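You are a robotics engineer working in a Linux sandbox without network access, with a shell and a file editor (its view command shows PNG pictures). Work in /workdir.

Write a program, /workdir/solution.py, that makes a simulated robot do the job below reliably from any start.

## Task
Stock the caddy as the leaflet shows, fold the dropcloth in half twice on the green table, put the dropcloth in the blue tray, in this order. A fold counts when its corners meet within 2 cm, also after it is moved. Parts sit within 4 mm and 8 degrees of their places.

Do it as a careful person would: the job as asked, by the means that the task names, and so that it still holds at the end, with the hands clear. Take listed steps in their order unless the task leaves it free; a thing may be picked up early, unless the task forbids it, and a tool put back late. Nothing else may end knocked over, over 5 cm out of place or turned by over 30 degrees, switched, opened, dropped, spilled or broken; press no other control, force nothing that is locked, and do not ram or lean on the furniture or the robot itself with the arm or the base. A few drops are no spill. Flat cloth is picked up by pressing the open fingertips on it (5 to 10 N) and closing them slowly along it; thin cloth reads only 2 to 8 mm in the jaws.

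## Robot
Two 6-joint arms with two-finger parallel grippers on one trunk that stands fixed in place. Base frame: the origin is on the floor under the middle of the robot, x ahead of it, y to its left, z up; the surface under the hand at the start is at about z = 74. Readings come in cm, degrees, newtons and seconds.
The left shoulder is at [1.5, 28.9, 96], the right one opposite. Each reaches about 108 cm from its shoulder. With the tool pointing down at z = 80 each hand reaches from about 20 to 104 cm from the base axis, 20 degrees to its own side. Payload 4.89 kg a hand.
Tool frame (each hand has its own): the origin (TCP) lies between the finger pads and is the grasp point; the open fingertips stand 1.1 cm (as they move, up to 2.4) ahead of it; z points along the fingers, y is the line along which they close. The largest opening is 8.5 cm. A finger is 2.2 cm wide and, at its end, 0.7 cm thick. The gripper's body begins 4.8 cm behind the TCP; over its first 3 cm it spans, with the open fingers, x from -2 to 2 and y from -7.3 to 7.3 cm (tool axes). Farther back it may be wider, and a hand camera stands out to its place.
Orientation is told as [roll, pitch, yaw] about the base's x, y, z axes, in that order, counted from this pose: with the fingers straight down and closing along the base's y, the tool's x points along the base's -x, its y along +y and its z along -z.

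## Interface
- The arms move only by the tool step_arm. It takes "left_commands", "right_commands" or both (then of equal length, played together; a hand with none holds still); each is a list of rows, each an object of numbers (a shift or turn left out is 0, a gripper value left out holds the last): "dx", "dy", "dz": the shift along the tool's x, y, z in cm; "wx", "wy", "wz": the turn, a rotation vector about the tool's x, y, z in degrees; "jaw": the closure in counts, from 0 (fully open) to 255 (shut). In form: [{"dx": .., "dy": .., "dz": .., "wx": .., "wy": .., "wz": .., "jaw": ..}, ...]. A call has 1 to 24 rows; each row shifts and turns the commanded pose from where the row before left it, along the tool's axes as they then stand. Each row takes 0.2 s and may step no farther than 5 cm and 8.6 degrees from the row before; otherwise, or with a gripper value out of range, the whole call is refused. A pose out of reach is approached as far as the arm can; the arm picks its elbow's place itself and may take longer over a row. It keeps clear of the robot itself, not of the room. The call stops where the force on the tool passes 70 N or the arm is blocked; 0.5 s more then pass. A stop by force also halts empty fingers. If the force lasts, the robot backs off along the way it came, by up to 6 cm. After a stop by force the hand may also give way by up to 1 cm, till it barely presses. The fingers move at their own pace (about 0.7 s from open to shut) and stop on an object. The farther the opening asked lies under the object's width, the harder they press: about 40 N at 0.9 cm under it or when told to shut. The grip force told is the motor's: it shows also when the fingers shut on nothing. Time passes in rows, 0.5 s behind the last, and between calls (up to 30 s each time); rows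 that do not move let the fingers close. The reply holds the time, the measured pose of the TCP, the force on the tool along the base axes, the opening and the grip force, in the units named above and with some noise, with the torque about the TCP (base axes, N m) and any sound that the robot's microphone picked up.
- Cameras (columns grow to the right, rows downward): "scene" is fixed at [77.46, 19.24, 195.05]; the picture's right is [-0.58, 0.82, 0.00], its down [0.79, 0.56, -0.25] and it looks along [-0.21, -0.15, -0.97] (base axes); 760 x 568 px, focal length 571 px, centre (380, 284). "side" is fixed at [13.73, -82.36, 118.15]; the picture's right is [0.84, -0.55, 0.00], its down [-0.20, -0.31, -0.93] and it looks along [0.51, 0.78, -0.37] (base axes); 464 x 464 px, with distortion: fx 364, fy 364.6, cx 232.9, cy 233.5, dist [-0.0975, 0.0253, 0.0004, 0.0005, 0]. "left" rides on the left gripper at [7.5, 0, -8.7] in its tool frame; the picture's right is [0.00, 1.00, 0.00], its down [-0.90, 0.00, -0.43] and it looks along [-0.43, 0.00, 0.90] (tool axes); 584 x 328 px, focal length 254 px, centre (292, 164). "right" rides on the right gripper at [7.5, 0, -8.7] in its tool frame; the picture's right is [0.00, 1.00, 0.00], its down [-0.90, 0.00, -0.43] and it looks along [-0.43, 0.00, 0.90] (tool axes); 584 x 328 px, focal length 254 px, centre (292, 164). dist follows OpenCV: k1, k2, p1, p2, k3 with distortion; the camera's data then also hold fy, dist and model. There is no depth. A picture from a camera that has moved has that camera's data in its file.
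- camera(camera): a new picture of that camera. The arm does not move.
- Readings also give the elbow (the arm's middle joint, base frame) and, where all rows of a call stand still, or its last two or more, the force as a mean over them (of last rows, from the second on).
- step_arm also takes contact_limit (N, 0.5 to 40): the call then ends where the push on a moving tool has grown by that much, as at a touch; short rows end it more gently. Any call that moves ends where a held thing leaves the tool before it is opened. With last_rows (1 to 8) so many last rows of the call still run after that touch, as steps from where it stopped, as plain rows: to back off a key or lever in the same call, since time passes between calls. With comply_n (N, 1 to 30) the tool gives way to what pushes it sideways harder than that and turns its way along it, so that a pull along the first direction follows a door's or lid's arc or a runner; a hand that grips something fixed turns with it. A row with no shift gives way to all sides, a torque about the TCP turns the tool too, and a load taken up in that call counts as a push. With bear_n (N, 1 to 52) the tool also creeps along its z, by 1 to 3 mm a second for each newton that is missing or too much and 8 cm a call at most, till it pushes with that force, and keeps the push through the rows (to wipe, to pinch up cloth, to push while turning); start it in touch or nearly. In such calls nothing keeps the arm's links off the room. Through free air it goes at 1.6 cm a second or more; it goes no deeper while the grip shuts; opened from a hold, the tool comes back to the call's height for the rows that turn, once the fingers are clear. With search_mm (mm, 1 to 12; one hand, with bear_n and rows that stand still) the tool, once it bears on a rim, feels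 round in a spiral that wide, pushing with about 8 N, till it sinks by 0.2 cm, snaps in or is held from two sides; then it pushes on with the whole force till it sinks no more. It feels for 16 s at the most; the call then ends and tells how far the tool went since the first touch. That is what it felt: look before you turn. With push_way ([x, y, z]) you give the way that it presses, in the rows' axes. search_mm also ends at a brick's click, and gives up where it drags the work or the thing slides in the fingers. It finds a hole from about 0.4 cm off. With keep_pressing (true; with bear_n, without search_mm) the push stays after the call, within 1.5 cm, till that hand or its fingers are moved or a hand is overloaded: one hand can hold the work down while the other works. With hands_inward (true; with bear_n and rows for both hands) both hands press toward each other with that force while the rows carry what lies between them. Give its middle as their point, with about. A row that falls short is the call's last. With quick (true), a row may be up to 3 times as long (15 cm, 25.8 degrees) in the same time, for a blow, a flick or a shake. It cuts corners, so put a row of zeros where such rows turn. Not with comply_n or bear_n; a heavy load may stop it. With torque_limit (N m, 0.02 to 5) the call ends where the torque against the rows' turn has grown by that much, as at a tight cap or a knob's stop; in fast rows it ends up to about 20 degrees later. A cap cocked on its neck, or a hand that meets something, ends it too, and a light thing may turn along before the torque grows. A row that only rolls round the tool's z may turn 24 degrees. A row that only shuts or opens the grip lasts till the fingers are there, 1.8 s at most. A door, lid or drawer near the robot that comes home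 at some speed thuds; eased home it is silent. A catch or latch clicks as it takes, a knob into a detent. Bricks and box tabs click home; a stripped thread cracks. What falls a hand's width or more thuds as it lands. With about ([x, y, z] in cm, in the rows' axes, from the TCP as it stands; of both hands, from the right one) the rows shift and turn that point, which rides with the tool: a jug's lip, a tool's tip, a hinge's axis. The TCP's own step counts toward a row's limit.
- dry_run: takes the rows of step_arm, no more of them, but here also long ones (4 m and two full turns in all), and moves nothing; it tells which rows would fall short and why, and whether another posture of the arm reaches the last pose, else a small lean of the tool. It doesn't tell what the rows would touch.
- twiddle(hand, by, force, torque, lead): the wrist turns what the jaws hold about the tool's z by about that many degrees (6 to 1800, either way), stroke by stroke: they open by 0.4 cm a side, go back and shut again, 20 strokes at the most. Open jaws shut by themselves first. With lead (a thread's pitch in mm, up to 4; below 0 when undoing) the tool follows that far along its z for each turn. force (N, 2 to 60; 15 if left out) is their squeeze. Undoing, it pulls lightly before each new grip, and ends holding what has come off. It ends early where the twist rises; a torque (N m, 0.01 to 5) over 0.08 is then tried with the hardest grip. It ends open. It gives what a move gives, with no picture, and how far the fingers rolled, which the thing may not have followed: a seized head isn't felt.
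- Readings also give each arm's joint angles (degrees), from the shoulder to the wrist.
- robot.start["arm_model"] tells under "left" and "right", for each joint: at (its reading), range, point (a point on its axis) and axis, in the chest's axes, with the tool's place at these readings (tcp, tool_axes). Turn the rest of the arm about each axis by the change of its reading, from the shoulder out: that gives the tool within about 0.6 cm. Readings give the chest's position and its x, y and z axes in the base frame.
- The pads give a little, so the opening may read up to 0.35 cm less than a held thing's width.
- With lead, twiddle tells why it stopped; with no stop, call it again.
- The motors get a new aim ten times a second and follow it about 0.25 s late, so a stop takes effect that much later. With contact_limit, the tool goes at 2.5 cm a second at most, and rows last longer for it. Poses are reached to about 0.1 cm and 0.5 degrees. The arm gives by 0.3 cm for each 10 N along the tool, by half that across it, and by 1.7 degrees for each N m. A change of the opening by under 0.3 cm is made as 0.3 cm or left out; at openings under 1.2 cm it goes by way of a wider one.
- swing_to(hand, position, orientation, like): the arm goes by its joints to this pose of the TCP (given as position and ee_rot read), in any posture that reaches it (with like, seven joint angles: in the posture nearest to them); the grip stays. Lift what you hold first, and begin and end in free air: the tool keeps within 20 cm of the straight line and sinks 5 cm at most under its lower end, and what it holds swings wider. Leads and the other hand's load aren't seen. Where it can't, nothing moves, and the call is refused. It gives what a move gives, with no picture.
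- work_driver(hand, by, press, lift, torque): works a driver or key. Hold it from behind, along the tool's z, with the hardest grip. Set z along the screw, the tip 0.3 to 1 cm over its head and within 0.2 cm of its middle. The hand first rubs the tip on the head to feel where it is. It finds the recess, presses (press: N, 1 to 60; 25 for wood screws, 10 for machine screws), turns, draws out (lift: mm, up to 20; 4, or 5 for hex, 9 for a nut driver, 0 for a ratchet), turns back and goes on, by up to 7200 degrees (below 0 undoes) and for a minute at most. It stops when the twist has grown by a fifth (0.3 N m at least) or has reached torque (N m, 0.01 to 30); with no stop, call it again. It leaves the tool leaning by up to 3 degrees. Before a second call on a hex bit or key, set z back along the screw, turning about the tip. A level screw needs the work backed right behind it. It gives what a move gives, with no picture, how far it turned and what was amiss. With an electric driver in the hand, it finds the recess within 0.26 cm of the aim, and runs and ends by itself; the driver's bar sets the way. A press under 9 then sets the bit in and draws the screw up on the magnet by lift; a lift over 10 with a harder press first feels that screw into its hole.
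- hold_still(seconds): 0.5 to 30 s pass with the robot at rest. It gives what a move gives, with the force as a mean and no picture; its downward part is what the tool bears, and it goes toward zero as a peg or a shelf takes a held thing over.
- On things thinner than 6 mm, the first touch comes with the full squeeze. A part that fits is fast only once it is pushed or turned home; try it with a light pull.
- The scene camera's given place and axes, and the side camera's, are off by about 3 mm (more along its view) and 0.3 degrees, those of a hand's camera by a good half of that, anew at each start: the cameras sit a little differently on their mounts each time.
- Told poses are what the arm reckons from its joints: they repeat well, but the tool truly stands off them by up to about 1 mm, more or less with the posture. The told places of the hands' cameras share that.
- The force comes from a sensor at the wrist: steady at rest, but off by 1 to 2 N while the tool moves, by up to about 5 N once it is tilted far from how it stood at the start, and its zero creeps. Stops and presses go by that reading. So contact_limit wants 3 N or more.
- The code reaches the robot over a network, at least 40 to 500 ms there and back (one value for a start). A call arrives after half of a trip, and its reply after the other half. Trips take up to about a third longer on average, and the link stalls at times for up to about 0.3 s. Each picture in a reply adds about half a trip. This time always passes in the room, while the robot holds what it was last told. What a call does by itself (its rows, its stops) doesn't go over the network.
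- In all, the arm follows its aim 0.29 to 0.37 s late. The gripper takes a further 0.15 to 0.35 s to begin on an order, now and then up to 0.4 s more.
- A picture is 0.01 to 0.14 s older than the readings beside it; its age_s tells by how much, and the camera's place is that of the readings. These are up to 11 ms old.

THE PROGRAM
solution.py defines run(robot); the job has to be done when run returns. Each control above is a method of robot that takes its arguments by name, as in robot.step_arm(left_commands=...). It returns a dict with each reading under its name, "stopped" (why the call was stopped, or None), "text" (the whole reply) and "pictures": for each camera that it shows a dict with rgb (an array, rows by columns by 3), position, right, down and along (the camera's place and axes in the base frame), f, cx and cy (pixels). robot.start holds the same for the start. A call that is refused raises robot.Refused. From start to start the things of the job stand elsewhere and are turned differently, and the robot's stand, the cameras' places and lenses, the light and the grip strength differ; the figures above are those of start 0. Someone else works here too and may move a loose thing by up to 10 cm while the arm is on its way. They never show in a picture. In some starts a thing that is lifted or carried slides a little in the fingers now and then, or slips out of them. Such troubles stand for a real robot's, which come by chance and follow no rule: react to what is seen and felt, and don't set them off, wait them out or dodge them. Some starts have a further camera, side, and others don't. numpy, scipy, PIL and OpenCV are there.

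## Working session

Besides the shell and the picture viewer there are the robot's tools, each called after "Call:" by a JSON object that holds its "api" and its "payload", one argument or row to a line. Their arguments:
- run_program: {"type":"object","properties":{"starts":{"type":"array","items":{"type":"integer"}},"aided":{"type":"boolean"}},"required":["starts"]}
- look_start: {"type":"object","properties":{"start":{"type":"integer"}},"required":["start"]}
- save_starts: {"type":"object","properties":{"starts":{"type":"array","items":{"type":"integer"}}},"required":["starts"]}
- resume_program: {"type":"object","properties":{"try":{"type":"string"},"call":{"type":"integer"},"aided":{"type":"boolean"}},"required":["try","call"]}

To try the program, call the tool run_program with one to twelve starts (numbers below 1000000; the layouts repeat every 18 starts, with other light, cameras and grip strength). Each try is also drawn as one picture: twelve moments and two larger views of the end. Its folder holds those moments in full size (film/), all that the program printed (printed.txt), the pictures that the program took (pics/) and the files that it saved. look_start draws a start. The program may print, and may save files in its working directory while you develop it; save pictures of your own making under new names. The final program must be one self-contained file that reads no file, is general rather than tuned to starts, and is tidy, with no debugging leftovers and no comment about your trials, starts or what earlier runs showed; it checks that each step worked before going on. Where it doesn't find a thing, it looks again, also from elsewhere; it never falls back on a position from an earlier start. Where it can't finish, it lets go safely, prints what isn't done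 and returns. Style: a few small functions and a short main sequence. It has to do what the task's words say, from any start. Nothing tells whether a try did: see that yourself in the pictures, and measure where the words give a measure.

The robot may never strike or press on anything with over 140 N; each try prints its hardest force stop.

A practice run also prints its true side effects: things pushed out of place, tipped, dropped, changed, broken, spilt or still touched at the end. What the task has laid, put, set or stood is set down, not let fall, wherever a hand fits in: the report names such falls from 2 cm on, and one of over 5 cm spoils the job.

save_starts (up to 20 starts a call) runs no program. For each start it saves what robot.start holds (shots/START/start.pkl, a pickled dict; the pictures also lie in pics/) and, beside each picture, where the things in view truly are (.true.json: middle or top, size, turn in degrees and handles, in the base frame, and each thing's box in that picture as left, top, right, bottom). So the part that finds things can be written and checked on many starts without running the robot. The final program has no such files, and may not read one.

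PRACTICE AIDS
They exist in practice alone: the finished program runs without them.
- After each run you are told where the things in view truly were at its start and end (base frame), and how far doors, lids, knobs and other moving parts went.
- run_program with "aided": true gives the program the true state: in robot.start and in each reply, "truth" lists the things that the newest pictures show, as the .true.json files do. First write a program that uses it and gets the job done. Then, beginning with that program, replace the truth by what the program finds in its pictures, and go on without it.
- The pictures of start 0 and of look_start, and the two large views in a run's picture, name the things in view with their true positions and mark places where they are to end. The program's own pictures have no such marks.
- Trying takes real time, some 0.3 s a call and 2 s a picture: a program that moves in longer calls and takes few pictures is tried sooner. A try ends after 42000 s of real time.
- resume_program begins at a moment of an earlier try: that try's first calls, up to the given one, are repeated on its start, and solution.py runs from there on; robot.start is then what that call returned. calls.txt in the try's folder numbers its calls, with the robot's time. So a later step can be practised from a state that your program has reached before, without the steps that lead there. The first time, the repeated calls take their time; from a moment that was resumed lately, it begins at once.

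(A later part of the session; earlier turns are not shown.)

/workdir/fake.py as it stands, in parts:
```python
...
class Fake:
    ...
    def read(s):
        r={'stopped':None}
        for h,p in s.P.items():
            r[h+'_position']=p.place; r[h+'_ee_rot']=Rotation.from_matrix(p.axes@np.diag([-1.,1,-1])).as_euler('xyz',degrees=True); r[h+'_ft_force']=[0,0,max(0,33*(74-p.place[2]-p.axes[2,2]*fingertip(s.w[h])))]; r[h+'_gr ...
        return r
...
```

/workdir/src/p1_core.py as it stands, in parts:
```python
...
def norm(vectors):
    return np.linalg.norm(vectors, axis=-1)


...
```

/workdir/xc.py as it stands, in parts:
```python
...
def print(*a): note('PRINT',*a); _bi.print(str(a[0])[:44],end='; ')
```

```bash
cd /workdir; cat > t61.py <<'E'
import re,sys,glob,numpy as np
np.set_printoptions(precision=1,suppress=True,linewidth=200)
def cl(l): return np.array([list(map(float,m.split())) for m in re.findall(r'\(([-\d. ]+)\)',l)[:4]])
for f in sorted(sum([glob.glob(f'runs/{r}_start*/log.txt') for r in sys.argv[1:]],[])):
    L=open(f).read().split('\n'); st=None; C={}; sn=0; S={}
    for i,l in enumerate(L):
        if l.startswith('  snap'): sn=l.split()[1]
        if l.startswith('CLOTH '): C[l.split()[1]]=cl(l); S[l.split()[1]]=sn
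        if l.startswith('STATE'):
            if st and 'ERR1' in l:
                o=np.argsort(c0[:,0]); n,fa=o[:2],o[2:]; n=n[np.argsort(-c0[n,1])]; fa=fa[np.argsort(-c0[fa,1])]
                h=C['hung']; e=C['state']; p=C['pinched']-c0
                print(f[5:17],l[-4:],'snaps',s0,S['pinched'],S['hung'],S['state'],'len',np.linalg.norm(c0[n]-c0[fa],axis=1),'drawn n',np.linalg.norm(p[n],axis=1),'f',np.linalg.norm(p[fa],axis=1),'| hung f-n L',h[fa[0]]-h[n[0]],'R',h[fa[1]]-h[n[1]],'| end L',e[fa[0]]-e[n[0]],'R',e[fa[1]]-e[n[1]])
            st=l.startswith('STATE 0 True'); c0=C.get('state'); s0=S.get('state')
E
python3 t61.py 026 027
```

```text
026_start108 1.10 snaps 76 80 81 83 len [37.  42.1] drawn n [1.8 2.1] f [2.1 2.8] | hung f-n L [1.5 0.8 0.4] R [1.8 1.4 0.2] | end L [ 0.3  0.5 -0.2] R [ 0.   1.1 -0.1]
026_start109 0.71 snaps 61 65 66 68 len [42.6 43. ] drawn n [1.8 1.9] f [2.6 2.8] | hung f-n L [ 1.2 -0.2  0.3] R [2.7 1.9 1.2] | end L [ 0.1 -0.1 -0.2] R [ 0.1  0.7 -0.1]
026_start117 0.93 snaps 62 66 67 69 len [43.9 38.3] drawn n [2.  1.9] f [2.8 2.4] | hung f-n L [ 3.1  0.5 -0.1] R [2.7 1.2 0.6] | end L [-0.2  0.1 -0.9] R [ 0.   0.3 -0.1]
026_start120 5.04 snaps 62 66 67 73 len [44.5 38.9] drawn n [1.8 2.9] f [3.2 1.6] | hung f-n L [1.8 2.5 0.2] R [ 2.8  4.3 -2.9] | end L [ 0.3  2.7 -0.2] R [-3.8  3.3  0.3]
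026_start120 4.86 snaps 96 100 101 107 len [43.2 36.9] drawn n [3.1 1.9] f [1.6 2.1] | hung f-n L [ 0.3 -2.6 -4. ] R [ 3.4 -1.   1.6] | end L [-3.9 -2.9  0. ] R [ 0.4 -2.4 -0.8]
027_start126 0.94 snaps 79 83 84 86 len [44.2 43.1] drawn n [2.1 2. ] f [2.5 2.6] | hung f-n L [ 2.2  0.7 -0.4] R [0.5 1.  0.4] | end L [-0.2  0.6 -0.7] R [-0.1  0.7 -0.2]
027_start130 2.41 snaps 112 116 117 119 len [43.9 43.3] drawn n [2.3 1.9] f [2.2 2. ] | hung f-n L [ 3.2  0.2 -0.7] R [ 0.5 -1.  -0.4] | end L [ 1.9 -1.4 -0.5] R [ 0.  -0.2 -0.2]
027_start131 2.79 snaps 75 79 80 82 len [49.1 44.2] drawn n [5.2 2.1] f [2.9 2.8] | hung f-n L [ 0.8 -0.9 -1.7] R [ 2.9 -1.3  0.3] | end L [-2.4 -1.4 -0.2] R [ 0.1 -1.6 -0.2]
027_start132 0.71 snaps 63 67 68 70 len [46.  44.3] drawn n [2.  2.2] f [2.6 2.4] | hung f-n L [ 0.7 -0.4  0. ] R [1.1 0.1 0. ] | end L [-0.1  0.  -0.7] R [-0.1 -0.2 -0.2]
027_start132 0.46 snaps 89 93 94 96 len [44.3 43.4] drawn n [2. 2.] f [2.8 2.2] | hung f-n L [ 2.3 -1.1 -0.1] R [1.7 0.7 0.8] | end L [-0.1 -0.4 -0.1] R [ 0.4 -0.2 -0.1]
027_start133 1.72 snaps 88 92 93 95 len [44.2 49.9] drawn n [2.1 2.1] f [2.5 2.7] | hung f-n L [ 0.3 -0.1  0.1] R [1.7 0.7 0.2] | end L [ 0.4  0.  -0.2] R [-0.2  0.2 -1.7]
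027_start133 1.47 snaps 130 134 135 137 len [44.5 38.3] drawn n [2.  2.1] f [2.9 2.1] | hung f-n L [ 0.3  0.6 -0.1] R [3.  1.6 0.4] | end L [ 0.   0.4 -0.3] R [-0.4  1.  -1. ]
027_start134 3.54 snaps 69 73 74 76 len [43.3 42.7] drawn n [4.9 1.9] f [2.5 2.5] | hung f-n L [-0.4 -0.6 -1.9] R [ 1.5 -1.4  0.3] | end L [-3.1 -1.6 -0.6] R [ 0.2 -1.3  0.6]
027_start134 1.06 snaps 97 101 102 104 len [45.6 43. ] drawn n [2.1 2.1] f [2.6 2.4] | hung f-n L [ 0.1 -1.   0.1] R [ 0.3 -0.9 -0.2] | end L [ 0.  -0.8 -0.1] R [-0.3 -1.  -0.2]
027_start137 0.73 snaps 77 81 82 84 len [42.8 44.2] drawn n [2.2 2.1] f [2.5 2.7] | hung f-n L [ 0.4 -1.6  0.5] R [ 2.2 -0.6  0.1] | end L [-0.1 -0.5 -0.5] R [-0.1 -0.7 -0.2]
027_start138 0.86 snaps 64 68 69 71 len [45.7 44.1] drawn n [2. 2.] f [2.  2.4] | hung f-n L [ 1.1 -0.7 -0.5] R [ 1.7 -0.5  0.1] | end L [-0.5 -0.7  0. ] R [-0.1 -0.8 -0.2]
027_start142 3.73 snaps 67 71 72 74 len [50.  43.9] drawn n [4.9 2.6] f [1.5 2.5] | hung f-n L [-0.4 -3.4 -1.8] R [ 1.7 -2.3  0. ] | end L [-2.2 -3.   0.2] R [-0.1 -2.4 -0.2]
027_start142 0.88 snaps 95 99 100 102 len [45.9 43.9] drawn n [2.  1.9] f [3.5 2.6] | hung f-n L [3.5 0.7 0.1] R [ 1.4  0.1 -0.2] | end L [ 0.2  0.3 -0.8] R [-0.3  0.  -0.2]
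027_start143 0.84 snaps 63 67 68 70 len [37.6 44.1] drawn n [2.  1.8] f [2.6 2.7] | hung f-n L [ 0.5 -0.4  0.4] R [ 0.6 -0.1  0.2] | end L [ 0.2 -0.6 -0.2] R [ 0.5 -0.6 -0.3]
```

```bash
cd /workdir; ls; wc -l src/*.py
```

```text
base.py
build.py
dev.py
ds.py
dv.py
err.pkl
fake.py
lay.py
lay2.py
layouts.pkl
mont.py
old_p6_v2.py
old_p6_v3.py
old_p6_v4.py
old_p6_v5.py
old_p6_v6.py
old_p6_v6b.py
old_p6_v7.py
old_x2_v6.py
pics
plan.py
runs
shots
solution.py
src
start0
t1.py
t10.py
t11.py
t12.py
t13.py
t14.py
t15.py
t16.py
t17.py
t18.py
t19.py
t2.py
t20.py
t21.py
t22.py
t23.py
t24.py
t25.py
t26.py
t27.py
t28.py
t29.py
t29b.py
t3.py
t30.py
t31.py
t32.py
t33.py
t34.py
t35.py
t36.py
t37.py
t38.py
t39.py
t4.py
t40.py
t41.py
t42.py
t43.py
t44.py
t45.py
t46.py
t47.py
t48.py
t49.py
t5.py
t50.py
t51.py
t52.py
t53.py
t54.py
t55.py
t56.py
t57.py
t58.py
t59.py
t6.py
t60.py
t61.py
t7.py
t8.py
t9.py
v
vis.py
x1.py
x2.py
x3.py
x4.py
x5.py
xc.py
  272 src/p1_core.py
  151 src/p2_vision.py
  171 src/p3_parts.py
  357 src/p4_stock.py
  150 src/p5_sheet.py
  539 src/p6_cloth.py
    8 src/p9_main.py
 1648 total
```

```bash
cd /workdir; cat src/p6_cloth.py
```

```text
# ---------------------------------------------------------------- holding the cloth

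Pinch = namedtuple("Pinch", "xy yaw turn opening next_turn bias", defaults=[0, np.zeros(2)])
Plan = namedtuple("Plan", "hold lifting laying")
FOLDED_SIZE = {1: (25.25, 35.5), 2: (17.65, 25.4)}
ONE_LAYER = 0.305


class Missed(Setback):
    """A pinch has caught no cloth."""


def lane(bench):
    """The y of the middle of the free table between the caddy and the tray."""
    return min((bench.caddy[1] + 13.6 + corners_of(bench.tray)[:, 1].min()) / 2, bench.caddy[1] + 41)


def obstacles(bench):
    """The things on the table; of the tray, its four walls."""
    half = bench.tray.half + bench.tray.radius
    walls = [bench.tray._replace(xy=placed(vec(side * (half - 0.3) * axis, 0), bench.tray.xy, bench.tray.yaw)[:2],
                                 half=(half - 0.3) * axis[::-1], radius=0.3) for axis in np.eye(2) for side in (-1, 1)]
    return bench.solids()[1:] + walls


def has_room(arms, bench, ways):
    """Whether the hands keep clear of the table, of the things on it and of each other on their ways."""
    outside, solids = hand_points(4.5), obstacles(bench)
    tools = {hand: [between(*pair, share) for pair in zip([arms.aim[hand]] + way, way) for share in (0.25, 0.5, 0.75, 1)]
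             for hand, way in ways.items()}
    hands = np.array([[spread_out(tool, outside) for tool in way] for way in tools.values()])
    return (hands[..., outside[:, 2] < -2, 2].min() > TABLE + 0.5 and gap(hands, solids).min() > 0.5
            and all(forearm_room(hand, tool, solids) > 0.5 for hand in tools for tool in tools[hand][3::4])
            and (len(hands) == 1 or norm(hands[0][:, ::2, None] - hands[1][:, None, ::2]).min() > 4))


def possible(arms, bench, ways):
    return has_room(arms, bench, ways) and arms.reaches(ways)


def lies_clear(bench, end, direction, length, width):
    """Whether cloth of this size that reaches back from a place would lie on the free table."""
    border = placed(frame(length / 2, width / 2, TABLE + 1, -length / 2)[:, 0], end, heading(direction))
    return gap(border, obstacles(bench)).min() > 0.8 and border[:, 0].min() > bench.corner[0] + 1


def look_down(arms, targets, height):
    """Pictures of the table around a target for each hand."""
    ways = {}
    for hand, xy in targets.items():
        rise(arms, hand)
        for pitch, lower in ((15, 0), (5, 0), (-5, 0), (-15, 0), (-25, 0), (-35, 0), (28, 0), (15, 10)):
            axes = tool_axes(0, pitch)
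            eye = vec(xy - (height * np.tan(np.radians(13 - pitch)), 0), TABLE + height - lower)
            if arms.reaches({hand: [Pose(eye - axes @ CAMERA_MOUNT, axes)]}):
                ways[hand] = [Pose(eye - axes @ CAMERA_MOUNT, axes)]
                break
    if ways:
        arms.go(ways, width=1.5)
    return [arms.look(hand) for hand in targets]


def park(arms, bench, hand):
    """Take a hand out of the other one's way."""
    rise(arms, hand)
    arms.move(hand, Pose(vec(42, lane(bench) + SIDE[hand] * 50, 112), tool_axes()))


def find_tray(arms, bench):
    pictures, tray = [], None
    for shift in ((0, 0), (-10, 0), (14, 0), (0, 12), (0, -12)):
        pictures += look_down(arms, {LEFT: (tray.xy if tray else bench.corner + (28, 100)) + shift}, 45)
        tray = see_tray(pictures, bench)
        if tray and np.abs(tray.half - (14.9, 10.9)).max() < 0.6:
            bench.tray = tray._replace(half=tray.half - 0.6)
            note("tray", tray)
            return
    raise Unfinished("the blue tray was not found")


def look_at_cloth(arms, bench):
    """The cloth's outline, from as many views as it takes to see all of it."""
    pictures, sheet = [], None
    centre = vec(bench.caddy[0] + 8, lane(bench))
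    for shift in ((0, 0), (12, 0), (-11, 0), (4, 20), (0, -14)):
        pictures += look_down(arms, {hand: centre + shift + (0, SIDE[hand] * 15) for hand in HANDS}, 50)
        sheet = see_cloth(pictures, bench)
        if sheet and sheet.whole:
            break
    if sheet is None:
        raise Unfinished("the cloth is not on the table")
    note("sheet", sheet.area, sheet.whole, [(tip.xy, tip.flaw) for tip in sheet.tips if tip.flaw < 1.2], truth(arms, "seen") is None)
    return sheet


def look_past(arms, bench, holder):
    """The cloth that trails behind the hand that holds it, as seen by the other hand."""
    hand, pictures = OTHER[holder], []
    for back in (23, 42):
        target = vec(max(fingertips_of(arms, holder)[0][0] - back, 30), lane(bench) + SIDE[hand] * 5)
        pictures += look_down(arms, {hand: target}, 54)
        pictures[-1].hide(spread_out(arms.aim[holder], hand_points(1)))
    sheet = see_cloth(pictures, bench)
    if sheet is None:
        raise Setback("the cloth does not lie where it was drawn")
    note("sheet", sheet.area, sheet.whole, [(tip.xy, tip.flaw) for tip in sheet.tips if tip.flaw < 1.2], truth(arms, "seen") is None)
    return sheet


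def fingertips_of(arms, hand):
    """The place of a hand's shut fingertips, and their height over the table."""
    point = spread_out(arms.aim[hand], vec(0, 0, fingertip(0)))
    return point[:2], point[2] - TABLE


def fingertips_at(xy, height, axes, opening=0.0):
    """The tool pose with the fingertips' lowest edge at this height over the table."""
    return Pose(vec(xy, TABLE + height + 1.1 * abs(axes[2, 0])) - axes[:, 2] * fingertip(opening), axes)


def tipped(axes, swing):
    """Tool axes with the fingers swung toward a level direction, by as many degrees as that is long."""
    return turn([swing[1], -swing[0], 0]) @ axes


def reaching(hand, xy, height, axes):
    """Like fingertips_at, but with the fingers swung outward or inward as far as the arm needs to get there."""
    out = xy - SHOULDER[hand]
    for lean in range(0, 50, 3):
        cos, sin = toward(lean)
        if np.hypot(norm(out) - 26.7 * sin - 10 * cos, TABLE + height - 96 + 26.7 * cos - 10 * sin) < 80:
            break
    return fingertips_at(xy, height, tipped(axes, unit(out) * (lean - 2.3 * max(0, 30 - norm(out)))))


def pinch_at(hand, xy, direction, yaw, opening, next_turn=0):
    """A pinch that has this yaw once it is turned so that a direction in the cloth points to the other hand's side."""
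    turning = wrap(-90 * SIDE[hand] - heading(direction))
    return Pinch(xy, yaw - turning, turning, opening, next_turn)


def kept(arms, hand, turning=0):
    """The hold that a hand has already, as a pinch that is to be turned by so much, or else back to no yaw."""
    yaw = wrap(heading(arms.aim[hand].axes[:, 1]) - 90)
    return Pinch(fingertips_of(arms, hand)[0], yaw, -yaw if turning is None else turning - wrap(yaw, 30), 0)


def approach(tool, pinch):
    """The way from a pose down to a pinch; it keeps to its own side at first."""
    low = fingertips_at(pinch.xy, 0, tipped(tool_axes(pinch.yaw), 2.5 * pinch.bias), pinch.opening)
    x, y, z = tool.place - low.place
    return [shifted(low, offset) for offset in ((0.2 * x, 0.6 * y, np.clip(0.6 * z, 14, 19)), (0, 0, 13), (0, 0, 3), (0, 0, 1.5), (0, 0, 0))]


def retreat(hand, tool):
    """The way out of the cloth that a hand has laid down."""
    out = shifted(tool, (0, 0, 1.2) - 3.5 * tool.axes[:, 2])
    x, y, z = spread_out(out, vec(0, 0, fingertip(0)))
    return [out, reaching(hand, vec(x, y), z - TABLE + 12, tool_axes(heading(tool.axes[:, 1]) - 90))]


def holds_cloth(arms, hand):
    return 0.08 < arms.width(hand) < 2.5 and arms.squeeze(hand) > 2


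def opening_of(pinches):
    return max(pinch.opening for pinch in pinches.values())


def in_turn(stages):
    return {hand: [stage[hand] for stage in stages] for hand in stages[0]}


class Hold:
    """Pinches of one or both hands that carry the cloth as one, and swing it to face a given way."""

    def __init__(self, pinches, facing=0, rise=0, stretch=0):
        ends = [pinches[hand].xy for hand in HANDS if hand in pinches]
        self.pinches, self.facing, self.middle = pinches, facing, np.mean(ends, axis=0)
        self.across = heading(ends[0] - ends[-1])
        self.span = np.hypot(norm(ends[0] - ends[-1]), rise) + stretch

    def at(self, xy, height, share=1, tilt=(0, 0)):
        """The hands' poses with the middle between their fingertips at a place, after a share of the swing."""
        half = toward(self.across + wrap(self.facing + 90 - self.across) * share) * self.span / 2
        return {hand: reaching(hand, xy + SIDE[hand] * half, height, tipped(tool_axes(pinch.yaw + (pinch.turn + self.facing) * share), tilt))
                for hand, pinch in self.pinches.items()}

    def lifting(self, xy, height):
        """Stages that lift the cloth and swing it to hang at a place."""
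        return [self.at(self.middle + (xy - self.middle) * share, min(height, limit), share)
                for share, limit in ((0, 28), (0.3, 50), (0.65, height), (1, height))]

    def drawing(self, bench, start, end, hang, low, tilt=0):
        """Stages that draw the hanging cloth onto the table, so that all its layers trail straight behind the hands.

        Where it hangs beyond the table's near edge, that edge sweeps it back; elsewhere it touches down at a glance.
        """
        direction = unit(end - start)
        first = [(0, hang - 9)] if start[0] < bench.corner[0] - 4 else [(0, hang + 2), (12, hang - 3)]
        return ([self.at(start + direction * ahead, height) for ahead, height in first]
                + [self.at(end - direction * back, low + rest, 1, -direction * tilt) for back, rest in ((4, 1.5), (0, 0))])

    def ways(self, arms, stages):
        """The hands' ways down to their pinches and on through the stages."""
        return {hand: (approach(arms.aim[hand], pinch) if pinch.opening else [arms.aim[hand]] * 5) + [stage[hand] for stage in stages]
                + retreat(hand, stages[-1][hand]) for hand, pinch in self.pinches.items()}


def present_hold(arms, hands, facing=0):
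    return Hold({hand: kept(arms, hand) for hand in hands}, facing)


def play(arms, shifts, widths=None, **options):
    """Shift the hands row by row, in base axes, and keep their aims up to date."""
    jaws = [{"jaw": jaw_counts(width)} for width in widths] if widths else [{}] * 24
    arms.send({hand: [row_between(arms.aim[hand], shifted(arms.aim[hand], shift)) | jaw for shift, jaw in zip(steps, jaws)]
               for hand, steps in shifts.items()}, **options)
    for hand, steps in shifts.items():
        arms.aim[hand] = arms.pose(hand) if arms.reading["stopped"] else shifted(arms.aim[hand], np.sum(steps, axis=0))


def gather(arms, pinches, opening):
    """Shut the fingers slowly with their tips kept on the table; in a pinch with a bias, only one finger travels."""
    widths = [*np.arange(opening, 1.3, -0.45), 0]
    steps = [(0, 0)] + [((before - after) / 2, fingertip(after) - fingertip(before)) for before, after in zip(widths, widths[1:])]
    play(arms, {hand: [vec(pinch.bias * slide, lift) for slide, lift in steps + [(0, 0)] * 2] for hand, pinch in pinches.items()},
         widths[1:] + [0] * 3)


def press_on(arms, pinches, force):
    """Bring the open fingertips down on the cloth."""
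    ways = {hand: approach(arms.aim[hand], pinch) for hand, pinch in pinches.items()}
    arms.go({hand: way[:-1] for hand, way in ways.items()}, step=(4.8, 4.8, 3.5, 1.6), width=opening_of(pinches))
    note("", peek(arms, pinches, "over"))
    idle = {hand: arms.force(hand)[2] for hand in pinches}
    arms.follow({hand: way[-1:] for hand, way in ways.items()}, step=0.35, contact_limit=force + 4)
    for _ in range(6):
        lack = {hand: force + idle[hand] - arms.force(hand)[2] for hand in pinches}
        if max(map(abs, lack.values())) < 2.5:
            break
        play(arms, {hand: np.outer((1, 0, 0), (0, 0, -0.03 * lack[hand])) for hand in pinches})


def skim(arms, pinches):
    """Gather ever deeper, beginning just over the cloth, till its top layer is caught."""
    level = {hand: arms.aim[hand] for hand in pinches}
    for ease in (0.7, 0.55, 0.4, 0.25, 0):
        arms.go({hand: [shifted(level[hand], (0, 0, lift)) for lift in (1.2, 1.2, 1.2, ease)] for hand in pinches},
                step=0.7, width=opening_of(pinches))
        gather(arms, pinches, opening_of(pinches))
        arms.grip(pinches, 0)
        note("SKIM", ease, [(arms.width(hand), arms.squeeze(hand)) for hand in pinches])
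        if all(arms.width(hand) > 0.08 for hand in pinches):
            break


def take_hold(arms, pinches, force=8, top_layer=False, bunch=2.5):
    """Press the open fingertips on the cloth and gather it between them; they may not close on a thicker bunch."""
    press_on(arms, pinches, force)
    if top_layer:
        skim(arms, pinches)
    else:
        gather(arms, pinches, opening_of(pinches))
    for _ in range(2):
        if arms.reading["stopped"]:
            gather(arms, pinches, min(map(arms.width, pinches)))
    bunched = any(arms.width(hand) > bunch and arms.squeeze(hand) > 10 for hand in pinches)
    arms.follow({hand: [shifted(arms.aim[hand], (0, 0, 2.5 * (not bunched)))] for hand in pinches}, step=1)
    note("PINCH", [(hand[0], pinch.xy, pinch.yaw, arms.width(hand), arms.squeeze(hand)) for hand, pinch in pinches.items()], bunched, peek(arms, pinches, "pinched"))
    if bunched or not all(holds_cloth(arms, hand) for hand in pinches):
        let_go_of_cloth(arms, pinches)
        raise Missed("the fingers did not get a clean hold of it")


def let_go_of_cloth(arms, hands):
    note("RELEASE", [(hand[0], *fingertips_of(arms, hand), arms.width(hand)) for hand in hands])
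    arms.grip(hands, 3.2)
    arms.go({hand: retreat(hand, arms.aim[hand]) for hand in hands}, step=(1.5, 4), width=4.5)


def lead(arms, stages, step):
    """Move the hands that hold the cloth through stages."""
    if stages:
        arms.go(in_turn(stages), step=step)
        if not all(holds_cloth(arms, hand) for hand in stages[0]):
            raise Setback("the cloth has slipped out of the fingers")


def choose(arms, bench, plans):
    """The first plan that has room and is in reach, or None."""
    return next((plan for plan in plans if possible(arms, bench, plan.hold.ways(arms, plan.lifting + plan.laying))), None)


def handle(arms, plan, **pinching):
    """Pinch the cloth, lift it and lay it as planned."""
    if plan is None:
        raise Setback("there is no room to handle it")
    note("PLAN", V.get("kind"), [pinch.xy for pinch in plan.hold.pinches.values()], plan.hold.facing, plan.hold.span, [pose.place for pose in plan.lifting[-1].values()], [pose.place for pose in (plan.lifting + plan.laying)[-1].values()], [(pinch.yaw + pinch.turn) for pinch in plan.hold.pinches.values()])
    fresh = {hand: pinch for hand, pinch in plan.hold.pinches.items() if pinch.opening}
    if fresh:
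        take_hold(arms, fresh, **pinching)
    lead(arms, plan.lifting, 3.8)
    note("", peek(arms, plan.hold.pinches, "hung", 1))
    lead(arms, plan.laying, 2.5)


def put_down(arms, bench):
    """After a setback: lay whatever the hands still hold of the cloth on the free table."""
    hands = [hand for hand in HANDS if holds_cloth(arms, hand)]
    for hand in set(HANDS) - set(hands):
        arms.grip([hand], 3.2)
        park(arms, bench, hand)
    if hands:
        hold, middle = present_hold(arms, hands), vec(bench.caddy[0] + 10, lane(bench))
        arms.go(in_turn([hold.at(hold.middle, 30, 0), hold.at(middle - (8, 0), 50), hold.at(middle + (14, 0), 6)]), step=3)
        let_go_of_cloth(arms, hands)


# ---------------------------------------------------------------- opening the cloth

def pinch_tip(hand, tip, way=1):
    return pinch_at(hand, tip.xy + tip.inward * 4.1, tip.inward * way, 0, 5.5)


def within_reach(arms, bench, hand, pinches):
    return (pinch for pinch in pinches if possible(arms, bench, {hand: approach(arms.aim[hand], pinch)}))


def first_xs(bench):
    """Where to hang the cloth before it is drawn onto the table: beyond the near edge, if the arms reach there."""
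    return max(bench.corner[0] - 8, 19) + vec(0, 3, 8, 14)


def first_pinches(sheet):
    """Pinches of the left hand at the cloth's tips, those most like a corner first."""
    tips = sorted(sheet.tips, key=lambda tip: -tip.quality - tip.xy[1] / 50)
    return [pinch_tip(LEFT, tip, way) for way, tip in product((1, -1), tips)]


def far_pinches(hand, sheet, held):
    """Pinches at the tips that lie farthest from the place where the cloth is held."""
    tips = sorted((tip for tip in sheet.tips if norm(tip.xy - held) > 21), key=lambda tip: 1.5 * min(tip.flaw, 2) - norm(tip.xy - held))
    return [pinch_tip(hand, tip, way) for tip, way in product(tips, (1, -1))]


def edge_pinches(hand, sheet, held):
    """Pinches at the flat corners from which an edge runs straight to the place where the cloth is held.

    Each has the yaw that lets the cloth hang from that edge, and the turn that lets it hang from the corner's other edge.
    """
    side = SIDE[hand]
    for tip in sorted(sheet.tips, key=lambda tip: norm(tip.xy - held)):
        run, edge = straight_run(sheet.outline, tip.xy, side, 18) - tip.xy, held - tip.xy
        note("edge?", tip.xy, tip.flaw, norm(edge), edge[0], norm(run), unit(run) @ unit(edge))
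        if tip.flaw < 1 and edge[0] > 12 and norm(run) > 10 and unit(run) @ unit(edge) > 0.93:
            if 20 < norm(edge) < 34.8:
                xy = tip.xy + 1.8 * unit(run) + 3.6 * toward(heading(run) + 90 * side)
                yield from (pinch_at(hand, xy, run, yaw * side, 5, 90 * side) for yaw in (-90, 90))
            elif 34.8 <= norm(edge) < 49:
                slant = toward(heading(tip.inward) - 30 * side)
                yield pinch_at(hand, tip.xy + 4.1 * tip.inward, slant, -150 * side, 5.5, 180 * side)


def trailing_plans(bench, hand, pinches):
    """Ways to hang the cloth from one hand and draw it over the table, so that its lowest corner trails."""
    cx, cy, _ = bench.caddy
    for pinch in pinches:
        for x, short in product(first_xs(bench), (0, 6)):
            hold, start = Hold({hand: pinch}), vec(x, lane(bench) - 9 * SIDE[hand])
            end = vec(max(cx + 40, 80) - short, cy + (56 if hand == LEFT else 36))
            yield Plan(hold, hold.lifting(start, 58), hold.drawing(bench, start, end, 49, 17))


def hanging_plans(arms, bench, holder, turning, pinches):
    """Ways for the free hand to take a second corner, and for both hands to hang the cloth between them."""
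    hand = OTHER[holder]
    for pinch in within_reach(arms, bench, hand, pinches):
        for less, x in product((0, 30) if turning else (0,), (36, 44)):
            hold = Hold({holder: kept(arms, holder, turning - less * SIDE[holder]), hand: pinch}, 0, fingertips_of(arms, holder)[1])
            yield Plan(hold, hold.lifting(vec(max(x, bench.corner[0] + 4), bench.caddy[1] + 45), 50 if hold.span < 36 else 42), [])


def pull_taut(arms):
    """Draw the hands apart till the cloth between them is just taut; returns how far apart they are then."""
    def apart(by, **options):
        arms.follow({hand: [shifted(arms.aim[hand], (0, SIDE[hand] * by / 2, 0))] for hand in HANDS}, **options)

    def tension():
        return (arms.force(RIGHT)[1] - arms.force(LEFT)[1]) / 2

    if tension() < 3:
        apart(max(1, 55 - present_hold(arms, HANDS).span), step=0.3, contact_limit=3.5)
    note("TAUT", present_hold(arms, HANDS).span, tension())
    apart(-np.clip(0.12 * (tension() - 2), 0, 2))
    note("EASED", present_hold(arms, HANDS).span, tension(), peek(arms, HANDS, "taut", 1))
    return present_hold(arms, HANDS).span


def spreading_plans(arms, bench, span, hand):
    """Ways to draw the cloth that hangs between the hands onto the table; its edge on this hand's side is to lie clear."""
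    cx, cy, _ = bench.caddy
    if span > 36:
        hang, low, right = 30, 7, cy + 19
        if hand == LEFT:
            right = np.clip(corners_of(bench.tray)[:, 1].min() - 5 - span, cy + 15, right)
        ends = [(vec(cx + far, right + side + span / 2), 0) for side, far in product((0, 2, 4, 7), (28, 24))]
    else:
        hang, low = 45, 4
        ends = ((vec(far, cy + side), facing) for far, facing, side in product(np.arange(max(cx + 39, 81), cx + 29, -3), (0, 7, 14), range(36, 54, 2))
                if lies_clear(bench, vec(far, cy + side) - 3 * toward(facing), toward(facing), 38, CLOTH_WIDTH))
    for end, facing in ends:
        hold = present_hold(arms, HANDS, facing)
        for x in first_xs(bench) if possible(arms, bench, in_turn([hold.at(end, 20), hold.at(end, low)])) else ():
            start = end - toward(facing) * (end[0] - x) / toward(facing)[0]
            yield Plan(hold, [hold.at(start, hang + 7)], hold.drawing(bench, start, end, hang, low))


def pass_on(arms, bench, sheet, holder, turning):
    """Spread the cloth between the holder and a new corner, which is then kept; if none lies well, trail it instead.

    Returns the hand that holds it and the turn which that hand needs next, None after trailing.
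    """
    hand, held = OTHER[holder], fingertips_of(arms, holder)[0]
    pinches = far_pinches(hand, sheet, held) if turning is None else edge_pinches(hand, sheet, held)
    plan = choose(arms, bench, hanging_plans(arms, bench, holder, turning or 0, pinches))
    if plan is None and turning is not None:
        park(arms, bench, hand)
        handle(arms, choose(arms, bench, trailing_plans(bench, holder, [kept(arms, holder, None)])))
        return holder, None
    handle(arms, plan)
    handle(arms, choose(arms, bench, spreading_plans(arms, bench, pull_taut(arms), hand)))
    let_go_of_cloth(arms, [holder])
    return hand, plan.hold.pinches[hand].next_turn


def open_out(arms, bench, sheet, folded):
    """Pass the cloth from corner to corner between the hands till it lies flat, or till its layers prove not to part."""
    park(arms, bench, RIGHT)
    pinches = within_reach(arms, bench, LEFT, first_pinches(sheet))
    handle(arms, choose(arms, bench, trailing_plans(bench, LEFT, pinches)), top_layer=folded)
    holder, turning, thick = LEFT, None, 0
    for _ in range(12):
        sheet = look_past(arms, bench, holder)
        thick = thick + 1 if arms.width(holder) > ONE_LAYER else 0
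        if find_hem(sheet) is not None or thick > 4:
            break
        try:
            holder, turning = pass_on(arms, bench, sheet, holder, turning)
        except Missed as setback:
            print(f"dropcloth: {setback}")
    let_go_of_cloth(arms, [holder])


# ---------------------------------------------------------------- folding the cloth

def folding_plans(bench, ends, length, lanes, finish):
    """Ways to pinch both ends of a fold line, hang the cloth doubled from it and draw it back onto the table."""
    along, hang = unit(ends[0] - ends[1]), length / 2 - 2.5
    for x, y, yaws, tilt in product(first_xs(bench), lanes, ((90, -90), (90, 90), (-90, 90), (-90, -90)), (25, 10)):
        start, end = vec(x, y), vec(finish, y)
        hold = Hold({hand: pinch_at(hand, point - SIDE[hand] * 2 * along, -SIDE[hand] * along, yaw, 5)
                     for hand, point, yaw in zip(HANDS, ends, yaws)}, 0, 0, 0.4)
        if lies_clear(bench, end + (3, 0), vec(1, 0), finish - bench.corner[0], norm(ends[0] - ends[1]) + 1):
            yield Plan(hold, hold.lifting(start, hang + 5), hold.drawing(bench, start, end, hang, 1.2, tilt))


def folded_corners(sheet, folds):
    """The near left and right, then the far left and right corner of the cloth, if it has the shape of so many folds."""
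    corners, misfit = fit_rectangle(sheet.outline)
    near, far = corners = np.array([pair[np.argsort(-pair[:, 1])] for pair in corners[np.argsort(corners[:, 0])].reshape(2, 2, 2)])
    deeper, wider = norm(far - near) - FOLDED_SIZE[folds][0], norm(near[0] - near[1]) - FOLDED_SIZE[folds][1]
    apart = np.hypot(2 * max(deeper.max(), 0), max(wider, 0))
    note("FOLD", folds, norm(far - near), norm(corners[:, 0] - corners[:, 1]), misfit, "apart", apart)
    return corners if misfit < 1.2 and apart < 1.8 and min(*deeper, wider) > -1.1 else None


def fold_lengthwise(arms, bench, hem):
    """Make the first fold, half the cloth's length from the hem."""
    ends = hem + toward(heading(hem[0] - hem[1]) - 90) * CLOTH_LENGTH / 2
    finish = np.clip(62, bench.corner[0] + 29, bench.corner[0] + 36)
    handle(arms, choose(arms, bench, folding_plans(bench, ends, CLOTH_LENGTH, lane(bench) + vec(0, 2, -2), finish)), bunch=0.55)
    let_go_of_cloth(arms, HANDS)


def fold_across(arms, bench, corners):
    """Make the second fold, and lay it so that there is room to turn it toward the tray."""
    lanes = bench.caddy[1] + vec(31, 34, 37, 40)
    in_line = bench.tray.xy[0] + 35 * np.sin(np.radians(bench.tray.yaw))
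    finish = np.clip(in_line - 5, max(bench.corner[0] + 22, 48), min(bench.corner[0] + 36, 72))
    handle(arms, choose(arms, bench, folding_plans(bench, corners.mean(1)[::-1], CLOTH_WIDTH, lanes, finish)))
    let_go_of_cloth(arms, HANDS)


def carrying_plans(bench, corners):
    """Ways for the left hand to take all layers by the second fold, and to draw them low over the tray's rim."""
    near, far = corners.mean(1)
    inward, way = unit(near - far), toward(bench.tray.yaw + 90)
    for last, yaw in product((7.5, 7.2, 6.8), (0, 180)):
        hold = Hold({LEFT: pinch_at(LEFT, far + 0.7 * inward, inward, yaw, 5)._replace(bias=inward)}, bench.tray.yaw)
        start = bench.tray.xy - 22 * way
        lifting = [hold.at(hold.middle - 3 * inward, 3, 0.1), hold.at(hold.middle - 5 * inward + 9 * way, 3.5, 0.5), hold.at(start, 5.5)]
        yield Plan(hold, lifting, [hold.at(bench.tray.xy + ahead * way, height) for ahead, height in ((-16, 6.5), (-7, 6.5), (3, 3.5), (last, 1.3))])


def put_in_tray(arms, bench, corners):
    park(arms, bench, RIGHT)
    find_tray(arms, bench)
    handle(arms, choose(arms, bench, carrying_plans(bench, corners)), force=10)
    let_go_of_cloth(arms, [LEFT])
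    sheet = see_cloth(look_down(arms, {LEFT: bench.tray.xy + (5, 0)}, 45), bench)
    note("IN TRAY", sheet and (sheet.area, gap(sheet.outline @ np.eye(2, 3) + (0, 0, TABLE + 2), [bench.tray]).max(), fit_rectangle(sheet.outline)))
    if not (sheet and 340 < sheet.area < 520 and gap(sheet.outline @ np.eye(2, 3) + (0, 0, TABLE + 2), [bench.tray]).max() < 0.5):
        raise Setback("it does not lie folded in the tray")


def stow_cloth(arms, bench):
    """Open the cloth, fold it twice and put it in the tray; begin again wherever it does not look as it should."""
    find_tray(arms, bench)
    steps, done = (fold_lengthwise, fold_across, put_in_tray), 0
    for attempt in range(24):
        try:
            sheet = look_at_cloth(arms, bench)
            corners = folded_corners(sheet, done) if done else find_hem(sheet)
            note("STATE", done, corners is not None, score(arms, done))
            if corners is None:
                done = 0
                open_out(arms, bench, sheet, attempt > 0)
            else:
                steps[done](arms, bench, corners)
                done += 1
        except Setback as setback:
            print(f"dropcloth: {setback}")
            put_down(arms, bench)
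        if done == len(steps):
            return
    raise Unfinished("the dropcloth is not folded and in the tray")
```

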